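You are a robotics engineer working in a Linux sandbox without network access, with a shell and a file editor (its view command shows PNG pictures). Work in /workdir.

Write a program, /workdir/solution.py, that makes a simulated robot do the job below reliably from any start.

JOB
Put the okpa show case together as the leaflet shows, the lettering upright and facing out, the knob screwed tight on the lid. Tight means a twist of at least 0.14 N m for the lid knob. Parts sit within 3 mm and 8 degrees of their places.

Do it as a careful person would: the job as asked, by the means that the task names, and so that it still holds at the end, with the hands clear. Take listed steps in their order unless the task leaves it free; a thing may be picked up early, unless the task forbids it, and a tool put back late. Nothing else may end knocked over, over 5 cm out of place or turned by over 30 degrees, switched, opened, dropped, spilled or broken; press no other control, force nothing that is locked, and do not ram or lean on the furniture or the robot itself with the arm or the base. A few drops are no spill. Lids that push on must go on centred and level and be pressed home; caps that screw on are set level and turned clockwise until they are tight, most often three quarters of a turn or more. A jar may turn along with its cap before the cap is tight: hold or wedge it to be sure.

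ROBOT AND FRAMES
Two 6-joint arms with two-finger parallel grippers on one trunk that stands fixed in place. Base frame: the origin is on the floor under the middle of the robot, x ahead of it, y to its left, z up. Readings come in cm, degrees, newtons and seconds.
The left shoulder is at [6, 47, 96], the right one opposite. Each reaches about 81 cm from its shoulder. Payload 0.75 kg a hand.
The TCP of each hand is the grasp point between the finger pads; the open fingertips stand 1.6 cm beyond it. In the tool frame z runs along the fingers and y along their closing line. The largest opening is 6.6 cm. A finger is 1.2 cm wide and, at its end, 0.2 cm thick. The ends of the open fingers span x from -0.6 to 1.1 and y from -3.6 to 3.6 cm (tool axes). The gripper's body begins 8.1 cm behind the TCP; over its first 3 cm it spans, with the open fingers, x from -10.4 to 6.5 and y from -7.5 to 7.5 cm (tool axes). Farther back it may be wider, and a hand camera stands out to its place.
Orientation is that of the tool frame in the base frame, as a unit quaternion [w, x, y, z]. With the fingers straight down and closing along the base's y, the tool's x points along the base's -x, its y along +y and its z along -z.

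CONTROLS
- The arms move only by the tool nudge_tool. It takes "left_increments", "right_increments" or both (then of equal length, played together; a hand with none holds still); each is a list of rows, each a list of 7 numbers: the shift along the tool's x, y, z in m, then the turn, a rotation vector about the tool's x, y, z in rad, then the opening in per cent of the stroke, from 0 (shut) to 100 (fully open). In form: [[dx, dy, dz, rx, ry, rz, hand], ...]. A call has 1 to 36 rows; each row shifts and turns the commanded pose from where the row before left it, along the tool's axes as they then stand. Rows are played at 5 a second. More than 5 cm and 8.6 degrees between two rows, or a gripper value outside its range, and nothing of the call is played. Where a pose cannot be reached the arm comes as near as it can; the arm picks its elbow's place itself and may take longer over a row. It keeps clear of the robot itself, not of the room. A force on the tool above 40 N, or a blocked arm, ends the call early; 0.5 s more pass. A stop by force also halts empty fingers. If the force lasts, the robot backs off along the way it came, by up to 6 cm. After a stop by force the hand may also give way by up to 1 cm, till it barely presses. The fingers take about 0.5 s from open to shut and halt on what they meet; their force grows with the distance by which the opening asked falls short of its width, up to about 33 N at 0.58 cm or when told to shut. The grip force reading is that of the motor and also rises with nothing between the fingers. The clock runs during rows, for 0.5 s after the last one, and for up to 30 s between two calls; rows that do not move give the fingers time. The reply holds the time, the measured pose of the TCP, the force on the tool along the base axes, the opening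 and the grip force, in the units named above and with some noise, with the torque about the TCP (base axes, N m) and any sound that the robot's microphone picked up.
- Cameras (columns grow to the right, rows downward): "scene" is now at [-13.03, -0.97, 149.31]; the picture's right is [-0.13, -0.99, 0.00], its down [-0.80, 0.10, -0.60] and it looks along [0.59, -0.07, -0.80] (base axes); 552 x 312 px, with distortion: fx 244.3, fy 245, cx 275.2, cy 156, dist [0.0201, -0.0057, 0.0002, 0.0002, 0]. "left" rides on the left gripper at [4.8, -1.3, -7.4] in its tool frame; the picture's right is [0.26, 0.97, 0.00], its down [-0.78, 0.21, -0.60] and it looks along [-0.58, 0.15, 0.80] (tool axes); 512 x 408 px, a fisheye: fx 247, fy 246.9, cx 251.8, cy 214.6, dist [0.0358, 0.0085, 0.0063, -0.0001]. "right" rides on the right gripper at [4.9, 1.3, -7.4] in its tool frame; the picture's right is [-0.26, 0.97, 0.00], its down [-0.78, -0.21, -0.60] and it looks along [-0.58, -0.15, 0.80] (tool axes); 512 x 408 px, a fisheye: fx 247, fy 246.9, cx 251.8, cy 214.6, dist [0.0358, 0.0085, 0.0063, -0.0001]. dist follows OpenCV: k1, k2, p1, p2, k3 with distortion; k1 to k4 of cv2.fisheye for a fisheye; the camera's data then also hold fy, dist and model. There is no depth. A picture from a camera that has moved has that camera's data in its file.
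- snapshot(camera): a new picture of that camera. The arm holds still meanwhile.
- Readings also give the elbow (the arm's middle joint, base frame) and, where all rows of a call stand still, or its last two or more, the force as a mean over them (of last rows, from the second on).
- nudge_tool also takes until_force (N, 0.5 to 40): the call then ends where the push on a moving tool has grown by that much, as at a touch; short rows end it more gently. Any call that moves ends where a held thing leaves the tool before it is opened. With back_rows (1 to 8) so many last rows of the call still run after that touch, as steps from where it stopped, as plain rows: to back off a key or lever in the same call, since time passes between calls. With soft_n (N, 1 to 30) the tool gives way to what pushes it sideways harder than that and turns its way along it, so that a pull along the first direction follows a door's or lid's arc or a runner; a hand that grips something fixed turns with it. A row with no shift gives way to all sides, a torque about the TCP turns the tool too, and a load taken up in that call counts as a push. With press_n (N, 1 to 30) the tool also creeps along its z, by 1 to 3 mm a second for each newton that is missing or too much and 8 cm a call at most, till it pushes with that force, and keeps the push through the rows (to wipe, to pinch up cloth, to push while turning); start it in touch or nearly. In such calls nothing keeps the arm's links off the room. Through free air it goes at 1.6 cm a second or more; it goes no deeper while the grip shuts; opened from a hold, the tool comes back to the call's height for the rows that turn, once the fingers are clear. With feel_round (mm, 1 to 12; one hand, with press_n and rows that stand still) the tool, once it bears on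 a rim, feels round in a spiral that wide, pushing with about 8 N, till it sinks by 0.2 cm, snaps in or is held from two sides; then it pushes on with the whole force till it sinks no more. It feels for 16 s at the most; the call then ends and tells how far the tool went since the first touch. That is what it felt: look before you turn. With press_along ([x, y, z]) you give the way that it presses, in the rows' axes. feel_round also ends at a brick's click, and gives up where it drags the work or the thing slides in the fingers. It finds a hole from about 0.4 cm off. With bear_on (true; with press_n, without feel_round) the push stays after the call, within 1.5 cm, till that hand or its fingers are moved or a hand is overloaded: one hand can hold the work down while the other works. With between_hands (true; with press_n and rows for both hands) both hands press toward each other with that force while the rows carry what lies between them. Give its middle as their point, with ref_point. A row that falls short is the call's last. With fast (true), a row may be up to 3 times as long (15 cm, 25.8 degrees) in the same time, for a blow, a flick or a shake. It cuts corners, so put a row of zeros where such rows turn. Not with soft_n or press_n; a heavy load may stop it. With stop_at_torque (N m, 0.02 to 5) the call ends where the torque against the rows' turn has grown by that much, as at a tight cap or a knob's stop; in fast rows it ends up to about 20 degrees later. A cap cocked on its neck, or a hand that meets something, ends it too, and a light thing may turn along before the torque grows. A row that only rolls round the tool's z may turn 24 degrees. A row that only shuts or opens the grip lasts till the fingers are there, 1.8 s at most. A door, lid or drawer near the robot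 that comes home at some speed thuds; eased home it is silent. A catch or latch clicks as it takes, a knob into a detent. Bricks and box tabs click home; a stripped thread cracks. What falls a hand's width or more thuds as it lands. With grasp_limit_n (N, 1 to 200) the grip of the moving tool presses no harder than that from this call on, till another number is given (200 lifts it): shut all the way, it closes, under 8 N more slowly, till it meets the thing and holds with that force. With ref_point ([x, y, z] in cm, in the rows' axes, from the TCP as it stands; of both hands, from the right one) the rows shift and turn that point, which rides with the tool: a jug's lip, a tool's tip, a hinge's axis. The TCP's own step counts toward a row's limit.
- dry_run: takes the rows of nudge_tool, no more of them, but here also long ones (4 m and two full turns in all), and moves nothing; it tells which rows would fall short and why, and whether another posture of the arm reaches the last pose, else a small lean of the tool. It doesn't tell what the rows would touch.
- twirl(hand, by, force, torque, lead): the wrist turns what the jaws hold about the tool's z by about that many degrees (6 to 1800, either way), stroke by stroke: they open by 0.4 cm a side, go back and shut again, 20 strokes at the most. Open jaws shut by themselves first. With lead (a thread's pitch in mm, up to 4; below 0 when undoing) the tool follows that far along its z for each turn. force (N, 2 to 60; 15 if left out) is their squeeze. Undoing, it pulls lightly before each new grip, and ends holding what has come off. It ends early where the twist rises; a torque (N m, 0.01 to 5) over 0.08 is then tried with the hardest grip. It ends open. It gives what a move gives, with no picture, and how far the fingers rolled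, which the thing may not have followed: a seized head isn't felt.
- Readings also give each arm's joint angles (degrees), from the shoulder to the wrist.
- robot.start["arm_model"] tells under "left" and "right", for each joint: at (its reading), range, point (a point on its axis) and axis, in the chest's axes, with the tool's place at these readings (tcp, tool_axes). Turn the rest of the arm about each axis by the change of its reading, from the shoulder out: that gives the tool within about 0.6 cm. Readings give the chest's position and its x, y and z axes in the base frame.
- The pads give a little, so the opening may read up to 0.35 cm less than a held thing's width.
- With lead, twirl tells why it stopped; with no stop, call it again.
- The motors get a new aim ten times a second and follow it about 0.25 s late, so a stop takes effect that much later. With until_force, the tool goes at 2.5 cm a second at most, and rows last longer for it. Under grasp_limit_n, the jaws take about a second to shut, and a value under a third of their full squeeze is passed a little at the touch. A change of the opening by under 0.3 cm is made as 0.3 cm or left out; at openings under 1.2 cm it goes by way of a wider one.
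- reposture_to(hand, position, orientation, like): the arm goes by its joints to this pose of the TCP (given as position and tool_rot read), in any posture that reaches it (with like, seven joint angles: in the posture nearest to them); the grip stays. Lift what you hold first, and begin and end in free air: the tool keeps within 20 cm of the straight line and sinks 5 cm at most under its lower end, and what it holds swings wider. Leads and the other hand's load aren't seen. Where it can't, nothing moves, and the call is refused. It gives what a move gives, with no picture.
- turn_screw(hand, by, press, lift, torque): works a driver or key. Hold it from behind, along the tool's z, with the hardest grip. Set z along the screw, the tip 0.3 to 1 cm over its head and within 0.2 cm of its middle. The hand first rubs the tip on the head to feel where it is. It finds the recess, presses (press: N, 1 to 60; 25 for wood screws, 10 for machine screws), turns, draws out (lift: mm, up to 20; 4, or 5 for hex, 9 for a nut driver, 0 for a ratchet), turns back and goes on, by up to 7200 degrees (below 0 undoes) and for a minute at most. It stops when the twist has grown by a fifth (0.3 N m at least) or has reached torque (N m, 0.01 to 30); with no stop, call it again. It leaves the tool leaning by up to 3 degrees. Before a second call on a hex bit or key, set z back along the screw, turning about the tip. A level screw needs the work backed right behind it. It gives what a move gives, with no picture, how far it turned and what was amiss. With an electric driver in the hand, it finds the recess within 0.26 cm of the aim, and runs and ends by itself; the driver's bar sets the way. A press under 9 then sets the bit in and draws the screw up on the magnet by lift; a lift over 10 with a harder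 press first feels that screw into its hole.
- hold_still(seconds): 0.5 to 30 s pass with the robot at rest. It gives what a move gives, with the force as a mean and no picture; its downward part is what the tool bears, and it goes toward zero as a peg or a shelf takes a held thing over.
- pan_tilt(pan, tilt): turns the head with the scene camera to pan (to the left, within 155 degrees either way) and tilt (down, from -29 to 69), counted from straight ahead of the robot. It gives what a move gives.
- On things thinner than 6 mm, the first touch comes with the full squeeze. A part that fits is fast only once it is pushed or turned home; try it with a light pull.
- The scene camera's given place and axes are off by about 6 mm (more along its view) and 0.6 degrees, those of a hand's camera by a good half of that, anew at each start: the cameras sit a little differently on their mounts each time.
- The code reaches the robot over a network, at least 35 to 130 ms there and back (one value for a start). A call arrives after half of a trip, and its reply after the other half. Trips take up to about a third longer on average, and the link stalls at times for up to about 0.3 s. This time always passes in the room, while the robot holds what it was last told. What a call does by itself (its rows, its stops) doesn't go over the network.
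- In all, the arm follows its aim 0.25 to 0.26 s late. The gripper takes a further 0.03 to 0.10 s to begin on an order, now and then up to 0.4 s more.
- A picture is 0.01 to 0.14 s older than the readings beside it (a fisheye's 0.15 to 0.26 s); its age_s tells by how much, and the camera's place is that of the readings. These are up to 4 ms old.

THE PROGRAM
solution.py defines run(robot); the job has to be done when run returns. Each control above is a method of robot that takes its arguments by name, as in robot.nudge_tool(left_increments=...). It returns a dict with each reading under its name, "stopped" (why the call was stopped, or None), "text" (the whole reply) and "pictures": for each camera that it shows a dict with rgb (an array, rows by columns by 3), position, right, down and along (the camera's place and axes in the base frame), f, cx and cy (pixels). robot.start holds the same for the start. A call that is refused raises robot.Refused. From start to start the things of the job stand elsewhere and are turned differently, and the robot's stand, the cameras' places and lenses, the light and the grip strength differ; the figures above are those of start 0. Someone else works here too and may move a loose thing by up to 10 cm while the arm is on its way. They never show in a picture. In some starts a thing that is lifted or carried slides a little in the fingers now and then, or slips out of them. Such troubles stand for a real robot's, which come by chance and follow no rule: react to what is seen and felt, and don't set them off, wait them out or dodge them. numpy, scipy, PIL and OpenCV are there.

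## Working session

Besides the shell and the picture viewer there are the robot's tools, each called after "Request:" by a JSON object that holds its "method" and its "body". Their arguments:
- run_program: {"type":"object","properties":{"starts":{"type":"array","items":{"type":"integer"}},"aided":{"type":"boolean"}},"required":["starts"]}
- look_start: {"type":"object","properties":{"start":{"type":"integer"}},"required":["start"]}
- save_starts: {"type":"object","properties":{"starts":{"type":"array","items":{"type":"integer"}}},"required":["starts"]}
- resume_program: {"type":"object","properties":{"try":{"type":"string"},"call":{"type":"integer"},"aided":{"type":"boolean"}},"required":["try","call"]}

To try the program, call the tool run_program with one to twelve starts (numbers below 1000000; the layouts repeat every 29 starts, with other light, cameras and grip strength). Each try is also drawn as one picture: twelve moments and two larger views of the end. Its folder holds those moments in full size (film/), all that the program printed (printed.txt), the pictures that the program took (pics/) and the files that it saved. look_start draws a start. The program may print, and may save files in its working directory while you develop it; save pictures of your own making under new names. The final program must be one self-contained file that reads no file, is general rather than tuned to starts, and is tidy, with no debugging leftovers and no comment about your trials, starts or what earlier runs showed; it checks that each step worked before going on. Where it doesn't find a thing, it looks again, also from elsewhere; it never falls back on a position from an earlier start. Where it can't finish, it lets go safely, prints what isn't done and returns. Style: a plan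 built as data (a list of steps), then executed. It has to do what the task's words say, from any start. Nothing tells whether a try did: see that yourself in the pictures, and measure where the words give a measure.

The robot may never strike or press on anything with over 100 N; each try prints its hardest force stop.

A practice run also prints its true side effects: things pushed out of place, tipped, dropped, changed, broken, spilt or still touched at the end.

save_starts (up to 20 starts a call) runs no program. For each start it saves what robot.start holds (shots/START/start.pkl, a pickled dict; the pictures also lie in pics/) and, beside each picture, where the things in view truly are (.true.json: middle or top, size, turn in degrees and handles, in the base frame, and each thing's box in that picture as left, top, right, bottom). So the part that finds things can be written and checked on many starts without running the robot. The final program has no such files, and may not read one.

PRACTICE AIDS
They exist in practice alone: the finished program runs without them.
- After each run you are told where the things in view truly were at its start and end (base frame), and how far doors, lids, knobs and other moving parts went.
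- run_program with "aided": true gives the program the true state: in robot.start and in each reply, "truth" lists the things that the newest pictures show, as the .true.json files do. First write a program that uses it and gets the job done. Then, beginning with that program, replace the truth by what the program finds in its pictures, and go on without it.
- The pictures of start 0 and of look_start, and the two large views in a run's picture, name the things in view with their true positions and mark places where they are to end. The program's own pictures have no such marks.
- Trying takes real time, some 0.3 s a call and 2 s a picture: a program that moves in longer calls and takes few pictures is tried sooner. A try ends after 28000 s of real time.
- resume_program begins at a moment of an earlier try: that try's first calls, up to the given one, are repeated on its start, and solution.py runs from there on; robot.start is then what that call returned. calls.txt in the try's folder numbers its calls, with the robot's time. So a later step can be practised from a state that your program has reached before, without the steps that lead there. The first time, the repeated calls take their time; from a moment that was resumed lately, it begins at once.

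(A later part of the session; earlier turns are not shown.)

```bash
cd /workdir && wc -l src/*.py && cat build.sh && cat src/c1_geometry.py src/c2_shapes.py
```

```text
   178 src/c1_geometry.py
   183 src/c2_shapes.py
   190 src/c3_vision.py
   196 src/c4_world.py
   122 src/c5_arm.py
   317 src/c6_planning.py
   143 src/c7_finding.py
   365 src/c8_job.py
   393 src/c9_skills.py
  2087 total
#!/bin/bash
# build.sh EXPERIMENT : development build
cd /workdir
cat src/c*.py dev/common.py "$@" dev/tail.py > solution.py
python3 -m py_compile solution.py
"""Builds the okpa show case: plinth, posts, panes, top frame, lid and knob.

Lengths are in cm and angles in degrees.  A pose is a 4 x 4 matrix; a small change of a pose is a
6-vector (shift, rotation vector in radians) along its own axes.
"""
import contextlib
import itertools
from collections import Counter
from dataclasses import astuple, dataclass, field, replace
from functools import cached_property

import cv2
import numpy as np
from scipy.ndimage import gaussian_filter1d, maximum_filter1d
from scipy.optimize import linprog
from scipy.sparse.csgraph import dijkstra
from scipy.spatial import ConvexHull
from scipy.spatial.transform import Rotation

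X, Y, Z = np.eye(3)


class Trouble(Exception):
    """A step did not work out."""


class NoWay(Trouble):
    """An arm has no clear way to its goal."""


# ---------------------------------------------------------------------------------------- geometry

def pose(rotation=np.eye(3), position=(0, 0, 0)):
    out = np.eye(4)
    out[:3, :3], out[:3, 3] = rotation, position
    return out


def shift(x=0.0, y=0.0, z=0.0):
    return pose(position=(x, y, z))


def turn(axis, degrees):
    """Rotation about the axis 'x', 'y' or 'z'; an array of angles gives an array of poses."""
    angle = np.radians(degrees)
    i, j = {'x': (1, 2), 'y': (2, 0), 'z': (0, 1)}[axis]
    out = np.tile(np.eye(4), np.shape(angle) + (1, 1))
    out[..., i, i] = out[..., j, j] = np.cos(angle)
    out[..., j, i], out[..., i, j] = np.sin(angle), -np.sin(angle)
    return out


def inv(m):
    return pose(m[:3, :3].T, -m[:3, :3].T @ m[:3, 3])


def apply(m, points):
    return np.asarray(points, float) @ np.swapaxes(m[..., :3, :3], -1, -2) + (m[:3, 3] if m.ndim == 2 else m[:, None, :3, 3])


def exp(change):
    return pose(Rotation.from_rotvec(change[3:]).as_matrix(), change[:3])


def log(m):
    return np.r_[m[:3, 3], Rotation.from_matrix(m[:3, :3]).as_rotvec()]


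def adjoint(m):
    r = m[:3, :3]
    return np.block([[r, np.cross(m[:3, 3], r.T).T], [np.zeros((3, 3)), r]])


def unit(v):
    return v / (np.linalg.norm(v, axis=-1, keepdims=True) + 1e-12)


def dot(a, b):
    return (a * b).sum(-1)


def ramp(values, low, high):
    return np.clip((values - low) / (high - low), 0, 1)


def spread(*values):
    """Covariance from the standard deviations of three shifts (cm) and three turns (degrees)."""
    return np.diag(np.r_[values[:3], np.radians(values[3:])] ** 2)


def seen_from(frame, covariance):
    """A covariance along the axes of this frame, restated along those of the frame in which it is given."""
    return adjoint(frame) @ covariance @ adjoint(frame).T


def apart(a, b):
    """Distance and angle between two poses."""
    change = log(inv(a) @ b)
    return np.linalg.norm(change[:3]), np.degrees(np.linalg.norm(change[3:]))


def between(a, b, step=1.0, angle=3.0):
    """Poses on the straight way from a (left out) to b."""
    distance, degrees = apart(a, b)
    count = int(max(1, np.ceil(distance / step), np.ceil(degrees / angle)))
    return [a @ exp(log(inv(a) @ b) * (i + 1) / count) for i in range(count)]


def heading(m):
    return np.degrees(np.arctan2(m[1, 0], m[0, 0]))


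def wrap(degrees, period=360.0):
    return (degrees + period / 2) % period - period / 2


def flat(x, y, z, yaw):
    return shift(x, y, z) @ turn('z', yaw)


def pointing(azimuth, tilt, roll=0.0):
    """Tool orientation: fingers down, then tilted toward the azimuth, the camera on the low side."""
    return turn('z', azimuth) @ turn('y', 180 - tilt) @ turn('z', roll)


# -------------------------------------------------------------------------------------- kinematics

JOINT_RANGE = np.array([[-175, -104, 2, -175, -105, -175], [175, 70, 178, 175, 126, 175]], float)
UPPER_ARM, FOREARM, WRIST_TO_TCP = np.array([6.0, 0.0, 30.0]), 30.0, 20.0
REACH = 58.7


def shoulder(side):
    return np.array([6.0, 47.0 * side, 96.0])


def links(q, side):
    """Frames after each joint, then the tool's; q may be an array of postures."""
    q = np.moveaxis(np.asarray(q, float), -1, 0)
    steps = [shift(*shoulder(side)) @ turn('z', -side * q[0]), turn('y', q[1]),
             shift(*UPPER_ARM) @ turn('y', q[2] - 90), shift(FOREARM) @ turn('x', -side * q[3]),
             turn('y', q[4]), turn('x', -side * q[5]), shift(WRIST_TO_TCP) @ turn('y', 90)]
    return list(itertools.accumulate(steps, np.matmul))


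def forward(q, side):
    return links(q, side)[-1]


def screws(q, side):
    """Twist of the tool in the base frame for each radian of each joint."""
    axes = (-side * Z, Y, Y, -side * X, Y, -side * X)
    return np.array([adjoint(link)[:, 3:] @ axis for link, axis in zip(links(q, side), axes)]).T


def stretch(tool, side):
    """Distance from the shoulder to the wrist."""
    return np.linalg.norm(tool[:3, 3] - WRIST_TO_TCP * tool[:3, 2] - shoulder(side))


def inverse(tool, side):
    """Joint angles for a tool pose, elbow up and wrist bent the usual way."""
    wrist = tool[:3, 3] - WRIST_TO_TCP * tool[:3, 2] - shoulder(side)
    upper, span = np.linalg.norm(UPPER_ARM), np.linalg.norm(wrist)
    crank = np.degrees(np.arctan2(UPPER_ARM[0], UPPER_ARM[2]))

    def corner(a, b, opposite):
        return np.degrees(np.arccos(np.clip((a * a + b * b - opposite ** 2) / (2 * a * b), -1, 1)))

    waist = np.degrees(np.arctan2(wrist[1], wrist[0]))
    lift = np.degrees(np.arccos(wrist[2] / span)) - corner(upper, span, FOREARM) - crank
    elbow = 180 - corner(upper, FOREARM, span) + crank
    r = inv(turn('z', waist) @ turn('y', lift + elbow - 90)) @ tool @ turn('y', -90)
    first, bend, last = np.degrees([np.arctan2(r[1, 0], -r[2, 0]), np.arccos(np.clip(r[0, 0], -1, 1)),
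                                    np.arctan2(r[0, 1], r[0, 2])])
    return np.array([-side * waist, lift, elbow, -side * first, bend, -side * last])


# ------------------------------------------------------------------------------------------ shapes

@dataclass
class Edge:
    """An edge between two faces, and how its inner side looks as an outline and with both faces in view."""
    start: np.ndarray
    end: np.ndarray
    normal: np.ndarray
    other: np.ndarray
    outline: str
    crease: str = 'crease'

    def moved(self, by):
        return Edge(*apply(by, [self.start, self.end]), *[by[:3, :3] @ n for n in (self.normal, self.other)], self.outline, self.crease)


@dataclass
class Shape:
    """Edges for the cameras, boxes (low and high corner) for collisions, and boxes that block the view.

    The shape counts as seen where this share of the points on its edges is found, and at least so many.
    """
    edges: list
    boxes: list
    screens: list | None = None
    share: float = 0.45
    least: int = 20

    def __post_init__(self):
        self.screens = self.boxes if self.screens is None else self.screens

    @cached_property
    def columns(self):
        return [np.array(column) for column in zip(*map(astuple, self.edges))]

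    def points(self, spacing=1.5):
        return np.vstack([box_points(low, high, spacing) for low, high in self.boxes])


def box_points(low, high, spacing):
    axes = [np.linspace(a, b, int(np.ceil((b - a) / spacing)) + 1) for a, b in zip(low, high)]
    grid = np.stack(np.meshgrid(*axes), -1).reshape(-1, 3)
    return grid[(np.isclose(grid, low) | np.isclose(grid, high)).any(1)]


def oblong(half_x, half_y, x=0.0, y=0.0):
    return [(x + half_x, y + half_y), (x - half_x, y + half_y), (x - half_x, y - half_y), (x + half_x, y - half_y)]


def block(half_x, half_y, bottom, top, x=0.0, y=0.0):
    return np.array([x - half_x, y - half_y, bottom]), np.array([x + half_x, y + half_y, top])


def prism(outline, bottom, top, cue, which='top bottom sides'):
    """Edges of an upright prism; a clockwise outline gives those of a hole."""
    outline = np.array(outline, float)
    normals = [unit(np.array([dy, -dx, 0])) for dx, dy in np.roll(outline, -1, 0) - outline]
    edges = []
    for i, (a, b) in enumerate(zip(outline, np.roll(outline, -1, 0))):
        if 'top' in which:
            edges.append(Edge(np.r_[a, top], np.r_[b, top], Z, normals[i], cue))
        if 'bottom' in which:
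            edges.append(Edge(np.r_[a, bottom], np.r_[b, bottom], -Z, normals[i], cue))
        if 'sides' in which and np.cross(normals[i - 1], normals[i])[2] > 0:
            edges.append(Edge(np.r_[a, bottom], np.r_[a, top], normals[i - 1], normals[i], cue))
    return edges


def mark(outline, height, cue):
    return [Edge(e.start, e.end, Z, Z, cue, cue) for e in prism(outline, height, height, cue, 'top')]


def lathe(profile, cue, count=12):
    """Edges of a turned body, from its radius at each height; only its outline is looked for."""
    rings = np.array([np.c_[circle(radius, count), np.full(count, height)] for radius, height in profile])
    faces = unit(np.cross(np.roll(rings[:-1], -1, 1) - rings[:-1], rings[1:] - rings[:-1]))
    faces = np.concatenate([np.tile(-Z, (1, count, 1)), faces, np.tile(Z, (1, count, 1))])
    return ([Edge(ring[i - 1], ring[i], faces[k, i - 1], faces[k + 1, i - 1], cue, '') for k, ring in enumerate(rings) for i in range(count)]
            + [Edge(rings[k, i], rings[k + 1, i], faces[k + 1, i - 1], faces[k + 1, i], cue, '')
               for k in range(len(rings) - 1) for i in range(count)])


def circle(radius, count):
    angles = 2 * np.pi * np.arange(count) / count
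    return np.c_[np.cos(angles), np.sin(angles)] * radius


CORNERS = ((1, 1), (-1, 1), (-1, -1), (1, -1))
CASE_HALF, SOCKET_AT = (13.0, 9.5), np.array([11.5, 8.0])
PLINTH_TOP, SOCKET_DEPTH, SOCKET_HALF = 2.6, 2.0, 1.05
POST_HALF, POST_LENGTH, GROOVE_HALF, GROOVE_DEPTH, BEVEL = 1.0, 15.5, 0.2, 0.5, (0.15, 0.3)
PANE_HEIGHT, PANE_HALF, LONG_PANE, SHORT_PANE = 12.6, 0.15, 10.9, 7.4
FRAME_HEIGHT, FRAME_INNER, FRAME_SOCKET = 1.8, (10.0, 6.5), 0.8
LID_HALF, LID_PLATE, LID_PLUG, BOSS_RADIUS, BOSS_TOP, STUD_TOP = (11.18, 7.68), (0.7, 1.3), (9.9, 6.4), 1.3, 2.7, 3.8
KNOB_RADIUS, KNOB_HEIGHT, STUD_RADIUS, THREAD_START = 1.65, 2.4, 0.29, 3.1
BOARD_HALF, BOARD_TOP, RACK_TOP = (16.0, 14.0), 0.9, 2.7
POST_RACK = block(2.3, 11.5, BOARD_TOP, RACK_TOP, 12.55, 1.5)
POST_STANDS = [flat(12.55, y, BOARD_TOP, yaw) for y, yaw in ((-7.5, 0), (-1.5, 180), (4.5, -90), (10.5, 90))]
SLOTS, SLOT_HALF, COMB_AT, COMB_HALF, COMB_TOP = (3.62, 7.32, 11.02, 14.72), 0.22, 5.0, 0.78, 3.14
PANE_STANDS = [flat(x, 0, BOARD_TOP, -90) for x in SLOTS]
LEAFLET, LEAFLET_LEAN = (42.0, 31.0), 38.0


def plinth_shape():
    edges = prism(oblong(*CASE_HALF), 0, PLINTH_TOP, 'blue') + mark(oblong(10, 6.5), PLINTH_TOP + 0.08, '-blue')
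    for corner in CORNERS:
        edges += mark(oblong(SOCKET_HALF, SOCKET_HALF, *SOCKET_AT * corner), PLINTH_TOP, '-light')
    return Shape(edges, [block(*CASE_HALF, 0, PLINTH_TOP)])


def post_shape():
    """The grooves face +x and +y; the ends are bevelled and the grooves flare there."""
    (inset, rise), a, g, d = BEVEL, POST_HALF, GROOVE_HALF, POST_HALF - GROOVE_DEPTH

    def outline(a, g):
        return [(-a, -a), (a, -a), (a, -g), (d, -g), (d, g), (a, g), (a, a), (g, a), (g, d), (-g, d), (-g, a), (-a, a)]

    edges = prism(outline(a, g), rise, POST_LENGTH - rise, 'any', 'sides')
    for end, up, which in ((0, -1, 'bottom'), (POST_LENGTH, 1, 'top')):
        level = end - up * rise
        for outer, inner in zip(prism(outline(a, g), level, level, 'any', which), prism(outline(a - inset, g + inset), end, end, 'any', which)):
            if outer.start @ outer.other > d + 0.1:
                bevel = unit(outer.other * rise + inner.normal * inset)
                edges += [Edge(inner.start, inner.end, inner.normal, bevel, 'any'), Edge(outer.start, outer.end, outer.other, bevel, 'any')]
    cores = [((-a, -a), (d, d)), ((d, -a), (a, -g)), ((-a, d), (-g, a)), ((g, g), (a, a))]
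    return Shape(edges, [block(a, a, 0, POST_LENGTH)], [(np.r_[low, rise], np.r_[high, POST_LENGTH - rise]) for low, high in cores])


def pane_shape(half_length):
    edges = [replace(edge, crease='') for edge in prism(oblong(half_length, PANE_HALF), 0, PANE_HEIGHT, 'glass')]
    return Shape(edges, [block(half_length, PANE_HALF, 0, PANE_HEIGHT)], [], 0.25, 10)


def frame_shape():
    (a, b), (c, d) = CASE_HALF, FRAME_INNER
    edges = prism(oblong(a, b), 0, FRAME_HEIGHT, 'blue') + prism(oblong(c, d)[::-1], 0, FRAME_HEIGHT, 'blue')
    return Shape(edges, [block((a - c) / 2, b, 0, FRAME_HEIGHT, x=s * (a + c) / 2) for s in (1, -1)]
                 + [block(a, (b - d) / 2, 0, FRAME_HEIGHT, y=s * (b + d) / 2) for s in (1, -1)])


def lid_shape():
    edges = prism(oblong(*LID_HALF), *LID_PLATE, 'light') + lathe([(BOSS_RADIUS, LID_PLATE[1]), (BOSS_RADIUS, BOSS_TOP)], 'any')
    return Shape(edges + lathe([(STUD_RADIUS, BOSS_TOP), (STUD_RADIUS, STUD_TOP)], 'any', 6),
                 [block(*LID_HALF, *LID_PLATE), block(*LID_PLUG, 0, LID_PLATE[0]), block(0.85, 0.85, LID_PLATE[1], BOSS_TOP)])


def knob_shape():
    profile = [(KNOB_RADIUS - 0.02, 0), (KNOB_RADIUS, KNOB_HEIGHT - 0.24), (KNOB_RADIUS - 0.2, KNOB_HEIGHT)]
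    return Shape(lathe(profile, 'red'), [block(1.3, 1.3, 0, KNOB_HEIGHT)], [block(1, 1, 0, KNOB_HEIGHT)], least=10)


def post_board_shape():
    return Shape(prism(oblong(*BOARD_HALF), 0, BOARD_TOP, 'wood'), [block(*BOARD_HALF, 0, BOARD_TOP), POST_RACK])


def pane_board_shape():
    """The panes stand in the slots of two combs."""
    plate, edges = block(*BOARD_HALF, 0, BOARD_TOP), prism(oblong(*BOARD_HALF), 0, BOARD_TOP, 'wood')
    teeth = [((b - a) / 2 - SLOT_HALF, (a + b) / 2, y) for a, b in zip(SLOTS, SLOTS[1:]) for y in (COMB_AT, -COMB_AT)]
    for half, x, y in teeth:
        edges += prism(oblong(half, COMB_HALF, x, y), BOARD_TOP, COMB_TOP, 'any', 'top sides')
    return Shape(edges, [plate] + [block(np.ptp(SLOTS) / 2 + 1.6, COMB_HALF, BOARD_TOP, COMB_TOP, np.mean(SLOTS), y) for y in (COMB_AT, -COMB_AT)],
                 [plate] + [block(half, COMB_HALF, BOARD_TOP, COMB_TOP, x, y) for half, x, y in teeth])


def leaflet_shape():
    """It leans back from its foot; the boxes are steps behind its face."""
    run, rise = LEAFLET[1] / 12 * np.array([np.sin(np.radians(LEAFLET_LEAN)), np.cos(np.radians(LEAFLET_LEAN))])
    return Shape([], [block(run, LEAFLET[0] / 2, 0, (i + 1) * rise, (i + 1.5) * run) for i in range(12)], [])


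def finger_corners(opening, side):
    """Corners of the hull of one finger, in the tool frame."""
    sections = [(1.56, (-0.13, 0.83), (0.0, 0.23)), (-4.5, (-2.3, 2.7), (0.4, 2.9)), (-8.1, (-2.6, 2.7), (0.4, 3.6))]
    return np.array([(x, side * (y + opening / 2), z) for z, xs, ys in sections for x in xs for y in ys])


PAD = np.array([[0.35, 0, -0.5], [0.35, 0, 0.4], [0.35, 0, 1.3]])
CAMERA_BOX = block(2.0, 2.6, -11.0, -6.6, x=4.8)
BODY_BOXES = [block(2.8, 7.5, -11.0, -8.1), block(3.9, 2.6, -15.2, -9.8, x=-6.7), block(4.0, 4.0, -22.0, -11.0)]
GRIPPER_BOXES = [CAMERA_BOX, *BODY_BOXES]
```

```bash
cd /workdir && cat src/c9_skills.py
```

```text
# ----------------------------------------------------------------------------------------- handling

ASIDES = [(0, 0), (0, 0), (0, 0.15), (0, -0.15), (0.15, 0), (-0.15, 0), (0, 0)]
TIGHT = 0.25


class Assembler(Observer):
    """The skills: fetching, handing over, setting in and screwing."""

    def holding(self, arm, part):
        return abs(arm.opening - part.kind.width + 0.08) < min(0.45, part.kind.width / 2)

    def approach(self, part, way):
        """Brings the open fingers round a part, looking as they near it; a pane shows only by what it stands in."""
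        arm, expected = way.arm, part.pose
        arm.grip = 100 * part.kind.opening / STROKE
        for move, share in ((self.travel, 1), (self.glide, 0.4)):
            move(arm, way.tool(part.pose) @ exp(share * log(way.exit)))
            seen = self.regard(arm, part)
            if share == 1 and not (part.held or part in seen or (part.parent in seen and part not in self.posts)):
                self.miss(part)
            if np.any(np.greater(apart(expected, part.pose), (2, 15))):
                raise Trouble(f'the {part.name} is not placed as it seemed')
        for _ in range(4):
            distance, angle = apart(arm.pose, way.tool(part.pose))
            if distance < 0.2 and angle < 1.2:
                break
            self.glide(arm, way.tool(part.pose), 0.8)
        print('  at grasp', D6(way.tool(part.pose), arm.pose), S6(self.world.doubt(arm, part)))  # DEV

    def grab(self, part, way):
        arm, kind = way.arm, part.kind
        self.approach(part, way)
        self.set_grip(arm, 0)
        if not self.holding(arm, part):
            self.release(arm, kind.opening, way.exit)
            if part.held:
                raise Trouble(f'the second hand did not get hold of the {part.name}')
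            self.miss(part)
        self.world.attach(part, arm)
        self.world.loosen(part, seen_from(inv(part.local), spread(0.04, 0.5, 0.04, 3, 0.7, 3)))
        squared = np.diag([0, 0.03 ** -2, 0, np.radians(kind.give) ** -2, 0, np.radians(kind.give) ** -2])
        self.world.fuse(arm, part, way.grasp, squared)
        arm.held, part.gripped, part.alternatives = part, part.local, []

    def release(self, arm, width, way):
        self.set_grip(arm, width)
        arm.held = None
        self.glide(arm, arm.pose @ way)

    def recheck(self, arm, viewers, doubt=1.0):
        """Makes sure that the part is still in hand and measures anew how it sits there; returns what was seen."""
        part = arm.held
        if not self.holding(arm, part):
            raise Trouble(f'the {part.name} has slipped out')
        before = part.local  # DEV
        self.world.loosen(part, seen_from(inv(part.local), spread(0.1, 0.01, 0.15, part.kind.give, 1.5, 0.3) * doubt ** 2))
        seen = [thing for viewer in viewers for thing in self.regard(viewer, part)]
        print('  in hand moved', D6(inv(before), inv(part.local)), S6(self.world.doubt(arm, part)), arm.opening)  # DEV
        return seen

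    def as_planned(self, way):
        part = way.arm.held
        distance, angle = apart(way.grasp, inv(part.local))
        if distance > 0.9 or angle > 7:
            raise Trouble(f'the {part.name} has shifted in the fingers')

    def fetch(self, part, way):
        """Takes a part and lifts it clear; one that slides and stays in its stand is let go again."""
        arm, parent = way.arm, part.parent
        self.grab(part, way)
        start, local = part.pose, inv(parent.pose) @ part.pose
        if parent is self.table and not part.fallen:
            part.origin = parent, local
        self.glide(arm, raised(arm, shift(z=part.rise + 1) @ arm.pose, 2.5), 0.5)
        self.recheck(arm, [arm])
        lifted = (part.pose - start)[2, 3]
        if lifted < part.rise + 0.2:
            self.press(arm, shift(z=-lifted) @ arm.pose)
            self.world.put(part, parent, local, IN_STAND)
            self.release(arm, part.kind.opening, way.exit)
            raise Trouble(f'the {part.name} did not come free')
        self.as_planned(way)

    def hand_over(self, move):
        part, giver, taker = move.part, move.pick.arm, move.place.arm
        self.travel(giver, move.relay @ inv(part.local))
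        self.recheck(giver, [giver])
        if not self.behold(taker, part):
            self.behold(taker, part, anew=True)
        self.as_planned(move.pick)
        self.grab(part, replace(move.place, exit=PARTING))
        self.release(giver, part.kind.opening, PARTING)
        self.recheck(taker, self.arms)

    def bring(self, move):
        """Holds the part over its seat, with the other hand's camera on the spot."""
        part, arm, seat = move.part, move.place.arm, move.base.pose @ move.seat
        helper = self.other(arm)
        self.travel(arm, raised(arm, move.tool(move.depth + HOVER), 2.0))
        busy = [move.tool(height) @ way for height in (0, move.depth / 2, move.depth) for way in (np.eye(4), move.place.exit)]
        for anew in (False, True):
            self.watch(helper, apply(seat, part.kind.sights), seat[:3, :3] @ part.kind.face, anew, busy)
            seen = self.recheck(arm, (arm, helper), 2.0)
            if part in seen and move.base in seen + [self.table]:
                break
        if move.base not in seen + [self.table]:
            self.miss(move.base)

    def enter(self, move, aside, strict):
        """Lines the part up while it comes down, then dips it; tells whether it went in or met the rim."""
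        arm, depth = move.place.arm, move.depth
        helper, offset = self.other(arm), shift(*(move.base.pose @ move.seat)[:3, :2] @ np.array(aside))
        self.glide(arm, offset @ move.tool(depth + 1.0), 0.4)
        self.recheck(arm, (arm, helper), 0.7)
        self.as_planned(move.place)
        for height in (0.7, 0.5, 0.35, 0.3, 0.3):
            self.glide(arm, offset @ move.tool(depth + height), 0.3)
            self.regard(arm, move.part)
            print('   line', D6(move.base.pose @ move.seat, move.part.pose))  # DEV
            if height < 0.6 and move.beside(aside) < 0.12:
                break
        for dip, felt, seen in [(1.2, 0.25, 0.4 if strict else -1)] if depth < 1 else [(0.9, 0.25, 0.3), (1.8, 1.0, 0.8)]:
            self.press(arm, shift(z=depth - dip - move.height()) @ arm.pose if dip > 1.5 else offset @ move.tool(depth - dip), 0.3)
            print('  felt', D6(move.base.pose @ move.seat, move.part.pose), '%.2f' % (move.height() - depth), arm.force)  # DEV
            if move.height() > depth - felt:
                return False
            self.world.loosen(arm, arm.stray / 4)
            self.recheck(arm, [helper], 1.5)
            print('  dip', D6(move.base.pose @ move.seat, move.part.pose), '%.2f %.2f' % (move.beside(), move.height() - depth), arm.force)  # DEV
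            if move.height() > depth - seen:
                return False
        return True

    def lower(self, move):
        """Takes a part that has entered down to its seat; tells whether it got there."""
        arm, drop = move.place.arm, move.place.drop
        for height in [height for height in (10, 7.5, 5, 2.5) if drop < height < move.depth] + [drop - 0.7]:
            self.press(arm, move.tool(height), 0.6)
            print('  down', height, D6(move.base.pose @ move.seat, move.part.pose), arm.force)  # DEV
            if move.depth > 1 and move.height() > max(height, 0) + 0.9:
                return False
        return True

    def insert(self, move):
        arm = move.place.arm
        for attempt, aside in enumerate(ASIDES):
            if self.enter(move, aside, attempt < 2) and self.lower(move):
                return
            self.press(arm, shift(z=move.depth + 1.2 - move.clearance()) @ arm.pose, 0.6)
        raise Trouble(f'the {move.part.name} does not go in')

    def confirm(self, move):
        """Looks whether a part that was let go sits in its seat."""
        part, arm = move.part, move.place.arm
        part.alternatives = [shift(z=height) for height in (0.8, 1.7, 2.7, 4) if height < move.depth + 0.5]
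        seen = any([part in self.regard(viewer, part) for viewer in (self.other(arm), arm)])
        for viewer in (self.other(arm), arm):
            if not seen or move.astray() > 0.4:
                seen = self.behold(viewer, part, True) or seen
        print('  left', seen, D6(move.seat, part.local), S6(self.world.doubt(part, move.base)))  # DEV
        part.alternatives, part.fallen, part.rise = [], False, max(move.depth - move.clearance(), 0.5)
        if not seen:
            self.lose(part)
            raise Trouble(f'the {part.name} is not to be seen in its place')
        if move.astray() > (0.7 if part in self.panes else 0.45):
            raise Trouble(f'the {part.name} does not sit right')

    def carry_out(self, move):
        part, arm = move.part, move.place.arm
        print(describe(move))  # DEV
        if not part.held:
            part.tried[move.pick.grasp.tobytes()] += 0.5
            self.fetch(part, move.pick)
        if move.relay is not None:
            self.hand_over(move)
        self.bring(move)
        try:
            self.insert(move)
            self.press(arm, arm.pose)
        except Trouble:
            self.take(self.link.hold_still(seconds=1))
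            if self.holding(arm, part):
                raise
        self.world.put(part, move.base, move.seat, spread(0.12, 0.12, 0.3, 1.2, 1.2, 1.5))
        self.release(arm, part.kind.opening, move.place.exit)
        self.confirm(move)

    def set_back(self, part):
        """Returns the part in hand to where it was taken from."""
        parent, local = part.origin
        move = self.transfer(part, parent, [local @ turn('z', angle) for angle in ((0, 90, 180, 270) if part in self.posts else (0,))],
                             part.kind.stand_depth)
        if move is None:
            raise Trouble(f'no way to set the {part.name} back')
        self.carry_out(move)

    def choose(self, parts, base, seats):
        """The handiest transfer of one of these parts; a fallen post may go in with either end first."""
        options = []
        for part in parts:
            for local in [part.local] + [part.local @ POST_FLIP] * (part.fallen and not part.held):
                before, part.local = part.local, local
                options.append((self.transfer(part, base, seats, part.kind.seat_depth), local))
                part.local = before
        move, local = min((option for option in options if option[0]), key=lambda option: option[0].cost, default=(None, None))
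        if move is not None and move.part.fallen and not move.part.held:
            self.world.put(move.part, move.part.parent, local, spread(0.2, 0.2, 0.3, 1, 1, 1))
        return move

    def fit(self, parts, base, places, turns):
        """Builds one of these parts into the free place that is farthest from where they are kept."""
        loose = [part for part in parts if part.seat is None]
        if base in self.wanted or not any(part.held for part in loose):
            self.survey()
        self.require(base, *loose)
        loose = [part for part in loose if part.held or part.parent is base] or loose
        for part in [part for part in loose if part.alternatives]:
            self.examine(part)
        free = [place for place in places if all(part.seat is None or part.parent is not base or apart(place, part.seat)[0] > 1 for part in self.parts)]
        keeper = shoulder(1 if parts is self.posts else -1)
        place = max(free, key=lambda place: np.linalg.norm((base.pose @ place)[:3, 3] - keeper))
        move = self.choose(loose, base, [place @ turn('z', angle) for angle in turns])
        if move is None:
            if loose[0].held:
                self.set_back(loose[0])
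            raise Trouble(f'no way to bring the {loose[0].name} to its place')
        self.carry_out(move)
        self.build_in(move)

    def build_in(self, move):
        part = move.part
        part.seat = move.seat
        self.patterns.pop(part, None)
        if part in self.posts + self.panes:
            self.world.put(part, move.base, move.seat, np.zeros((6, 6)))
        else:
            self.world.put(part, move.base, move.seat, spread(0.1, 0.1, 0.03, 0.1, 0.1, 0.5))
            self.patterns.pop(self.plinth, None)
        if part in self.posts:
            self.plinth.shape = replace(self.plinth.shape, edges=self.plinth.shape.edges + [edge.moved(move.seat) for edge in part.shape.edges])

    def tighten(self):
        """Twirls the knob until the wrist meets the tight torque twice in a row."""
        knob, stops = self.knob, 0
        ways = self.holds(knob.kind, upright(knob.kind.grasps), knob.pose, 0, self.space([knob])).values()
        if not ways:
            raise Trouble('the knob is out of reach from above')
        way = min(ways, key=lambda way: way.cost + abs(way.arm.posture(way.tool(knob.pose))[5] - 20 * way.arm.side) / 100)
        for _ in range(12):
            self.approach(knob, way)
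            reply = self.take(self.link.twirl(hand=way.arm.name, by=450, torque=TIGHT, lead=1.0))
            print('twirl', reply['stopped'], reply.get('fingers rolled'), reply.get('strokes'), tr(self.link, knob))  # DEV
            way.arm.anchor()
            self.release(way.arm, STROKE, way.exit)
            self.world.loosen(knob, spread(0.02, 0.02, 0.12, 0, 0, 0))
            self.world.loosen(self.plinth, spread(0.2, 0.2, 0, 0, 0, 2))
            self.regard(way.arm, knob)
            print('screwed', P6(knob.local), P6(self.plinth.pose))  # DEV
            stops = stops + 1 if 'torque asked for' in (reply['stopped'] or '') else 0
            if stops == 2:
                return
        raise Trouble('the knob does not get tight')

    def socket_grips(self):
        """For each arm a tool pose, in the plinth's frame, with the shut fingers' tip at the mouth of a socket."""
        space, options = self.space([self.plinth]), {}
        for arm, corner in itertools.product(self.arms, CORNERS):
            mouth = self.plinth.pose @ shift(*SOCKET_AT * corner, PLINTH_TOP)
            toward = heading(pose(np.c_[mouth[:3, 3] - shoulder(arm.side), Y, Z]))
            for tilt, swing in itertools.product(range(10, 41, 5), (0, -20, 20)):
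                tool = shift(*mouth[:3, 3]) @ pointing(toward + swing, tilt) @ shift(-0.35, 0, -1.56)
                postures = [arm.posture(shift(z=height) @ tool) for height in (-1, 5)]
                cost = strain(arm, postures).max() + (tilt / 25) ** 2 + abs(swing) / 100
                if stretch(shift(z=5) @ tool, arm.side) < REACH and space.room(arm, postures, 0).min() > 0:
                    options.setdefault(arm, []).append((cost, corner, tool))
        pairs = sorted(itertools.product(*[options.get(arm, []) for arm in self.arms]), key=lambda pair: pair[0][0] + pair[1][0])
        for (_, corner, left), (_, other, right) in pairs:
            coming = [self.right.posture(shift(z=height) @ right) for height in (0, 5)]
            if corner != other and Space(arm_boxes(self.left, self.left.posture(left))).room(self.right, coming, 0).min() > 1.5:
                return {self.left: inv(self.plinth.pose) @ left, self.right: inv(self.plinth.pose) @ right}
        raise Trouble('the plinth is out of reach')

    def draw_plinth(self):
        """Slides the plinth, with a fingertip of each hand in a socket, to where both arms reach all of its seats."""
        if self.wanted:
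            self.survey()
        plinth, goal = self.plinth, self.goal_for_plinth(self.front)
        if np.all(np.less(apart(plinth.pose, goal), (1.5, 4))):
            return
        grips = self.socket_grips()
        for arm, grip in grips.items():
            arm.grip = 0.0
            (self.travel if arm is self.left else self.drive)(arm, shift(z=5) @ plinth.pose @ grip)
            for height in (1.5, 0.6):
                if plinth not in self.regard(arm):
                    self.miss(plinth)
                self.glide(arm, shift(z=height) @ plinth.pose @ grip, 0.6)
        for arm, grip in grips.items():
            self.press(arm, plinth.pose @ grip @ shift(z=1.1))
        tips = {arm: apply(inv(plinth.pose) @ arm.pose, [0.35, 0, 1.56]) for arm in grips}
        print('  tips', *tips.values())  # DEV
        if max(tip[2] for tip in tips.values()) > PLINTH_TOP - 0.25:
            raise Trouble('a fingertip is not in its socket')
        self.play({arm: arm.aims([arm.posture(shift(*apply(at, tip) - apply(plinth.pose, tip)) @ arm.pose)
                                  for at in between(plinth.pose, goal, 0.8, 2)]) for arm, tip in tips.items()})
        self.world.put(plinth, self.table, inv(self.table.pose) @ goal, RESTING)
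        self.follow({arm: arm.line(shift(z=4) @ arm.pose @ shift(z=-2)) for arm in grips})
        if not any([plinth in self.regard(arm) for arm in grips]):
            self.miss(plinth)
        print('plinth', P6(goal), P6(plinth.pose))  # DEV
        if not np.all(np.less(apart(plinth.pose, goal), (2, 6))):
            raise Trouble('the plinth did not follow the fingers')

    def lose(self, part):
        part.parent, part.local, part.lost, part.rise = self.table, np.eye(4), True, part.kind.stand_depth
        self.wanted.add(part)

    def recover(self):
        """After a trouble: notes what has been dropped, and draws empty hands back from what they are close to."""
        self.take(self.link.hold_still(seconds=1))
        for arm in self.arms:
            self.world.loosen(arm, arm.stray)
            if arm.held and not self.holding(arm, arm.held):
                self.lose(arm.held)
                arm.held = None
            if arm.held is None and self.space().room(arm, [arm.joints], arm.opening)[0] < 1:
                self.press(arm, raised(arm, arm.pose @ shift(z=-3), 3), 0.8)

    def withdraw(self):
        """Lets go of what is in hand, back in its stand or else set down, and takes the hands clear."""
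        for arm in self.arms:
            if arm.held:
                with contextlib.suppress(Trouble):
                    self.set_back(arm.held)
        for arm in self.arms:
            if arm.held:
                part = arm.held
                self.press(arm, shift(z=-self.space([part]).drop(apply(part.pose, part.shape.points()))) @ arm.pose, 0.8)
                self.world.attach(part, self.table)
                self.release(arm, part.kind.opening, PARTING)
        for arm in self.arms:
            self.park(arm)


# ----------------------------------------------------------------------------------------- the plan

@dataclass
class Step:
    task: str
    action: callable
    arguments: tuple = ()
    attempts: int = 9


def plan(job):
    plinth, either_way = job.plinth, (0, 180)
    return [Step('find the parts', job.scout, attempts=3),
            Step('draw the plinth within reach', job.draw_plinth, attempts=4),
            *[Step(f'stand post {n} in the plinth', job.fit, (job.posts, plinth, POST_SEATS, (0,))) for n in (1, 2, 3, 4)],
            *[Step(f'slide in short pane {n}', job.fit, (job.short_panes, plinth, SHORT_SEATS, either_way)) for n in (1, 2)],
            Step('slide in the plain long pane', job.fit, ([job.plain], plinth, LONG_SEATS, either_way)),
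            Step('slide in the lettered pane, lettering outward', job.fit, ([job.lettered], plinth, LONG_SEATS, (0,))),
            Step('set the top frame on the posts', job.fit, ([job.frame], plinth, [FRAME_SEAT], either_way)),
            Step('lay the lid in the frame', job.fit, ([job.lid], job.frame, [LID_SEAT], either_way)),
            Step('set the knob on the stud', job.fit, ([job.knob], job.lid, [KNOB_SEAT], range(0, 360, 72))),
            Step('screw the knob tight', job.tighten, attempts=3)]


def execute(job, step):
    """Tries a step until its own checks pass; tells whether they did."""
    for _ in range(step.attempts):
        try:
            step.action(*step.arguments)
            done(job, step)  # DEV
            return True
        except (Trouble, job.link.Refused) as trouble:
            print(f'{step.task}: {trouble}')
            troubled(job, step, trouble)  # DEV
            job.recover()
    return False


def run(robot):
    job = Assembler(robot)
    steps = plan(job)
    while steps and execute(job, steps[0]):
        steps.pop(0)
    try:
        job.withdraw()
    except (Trouble, robot.Refused) as trouble:
        print(f'take the hands clear: {trouble}')
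    print('Not done: ' + '; '.join(step.task for step in steps) if steps else 'The show case is together.')
```

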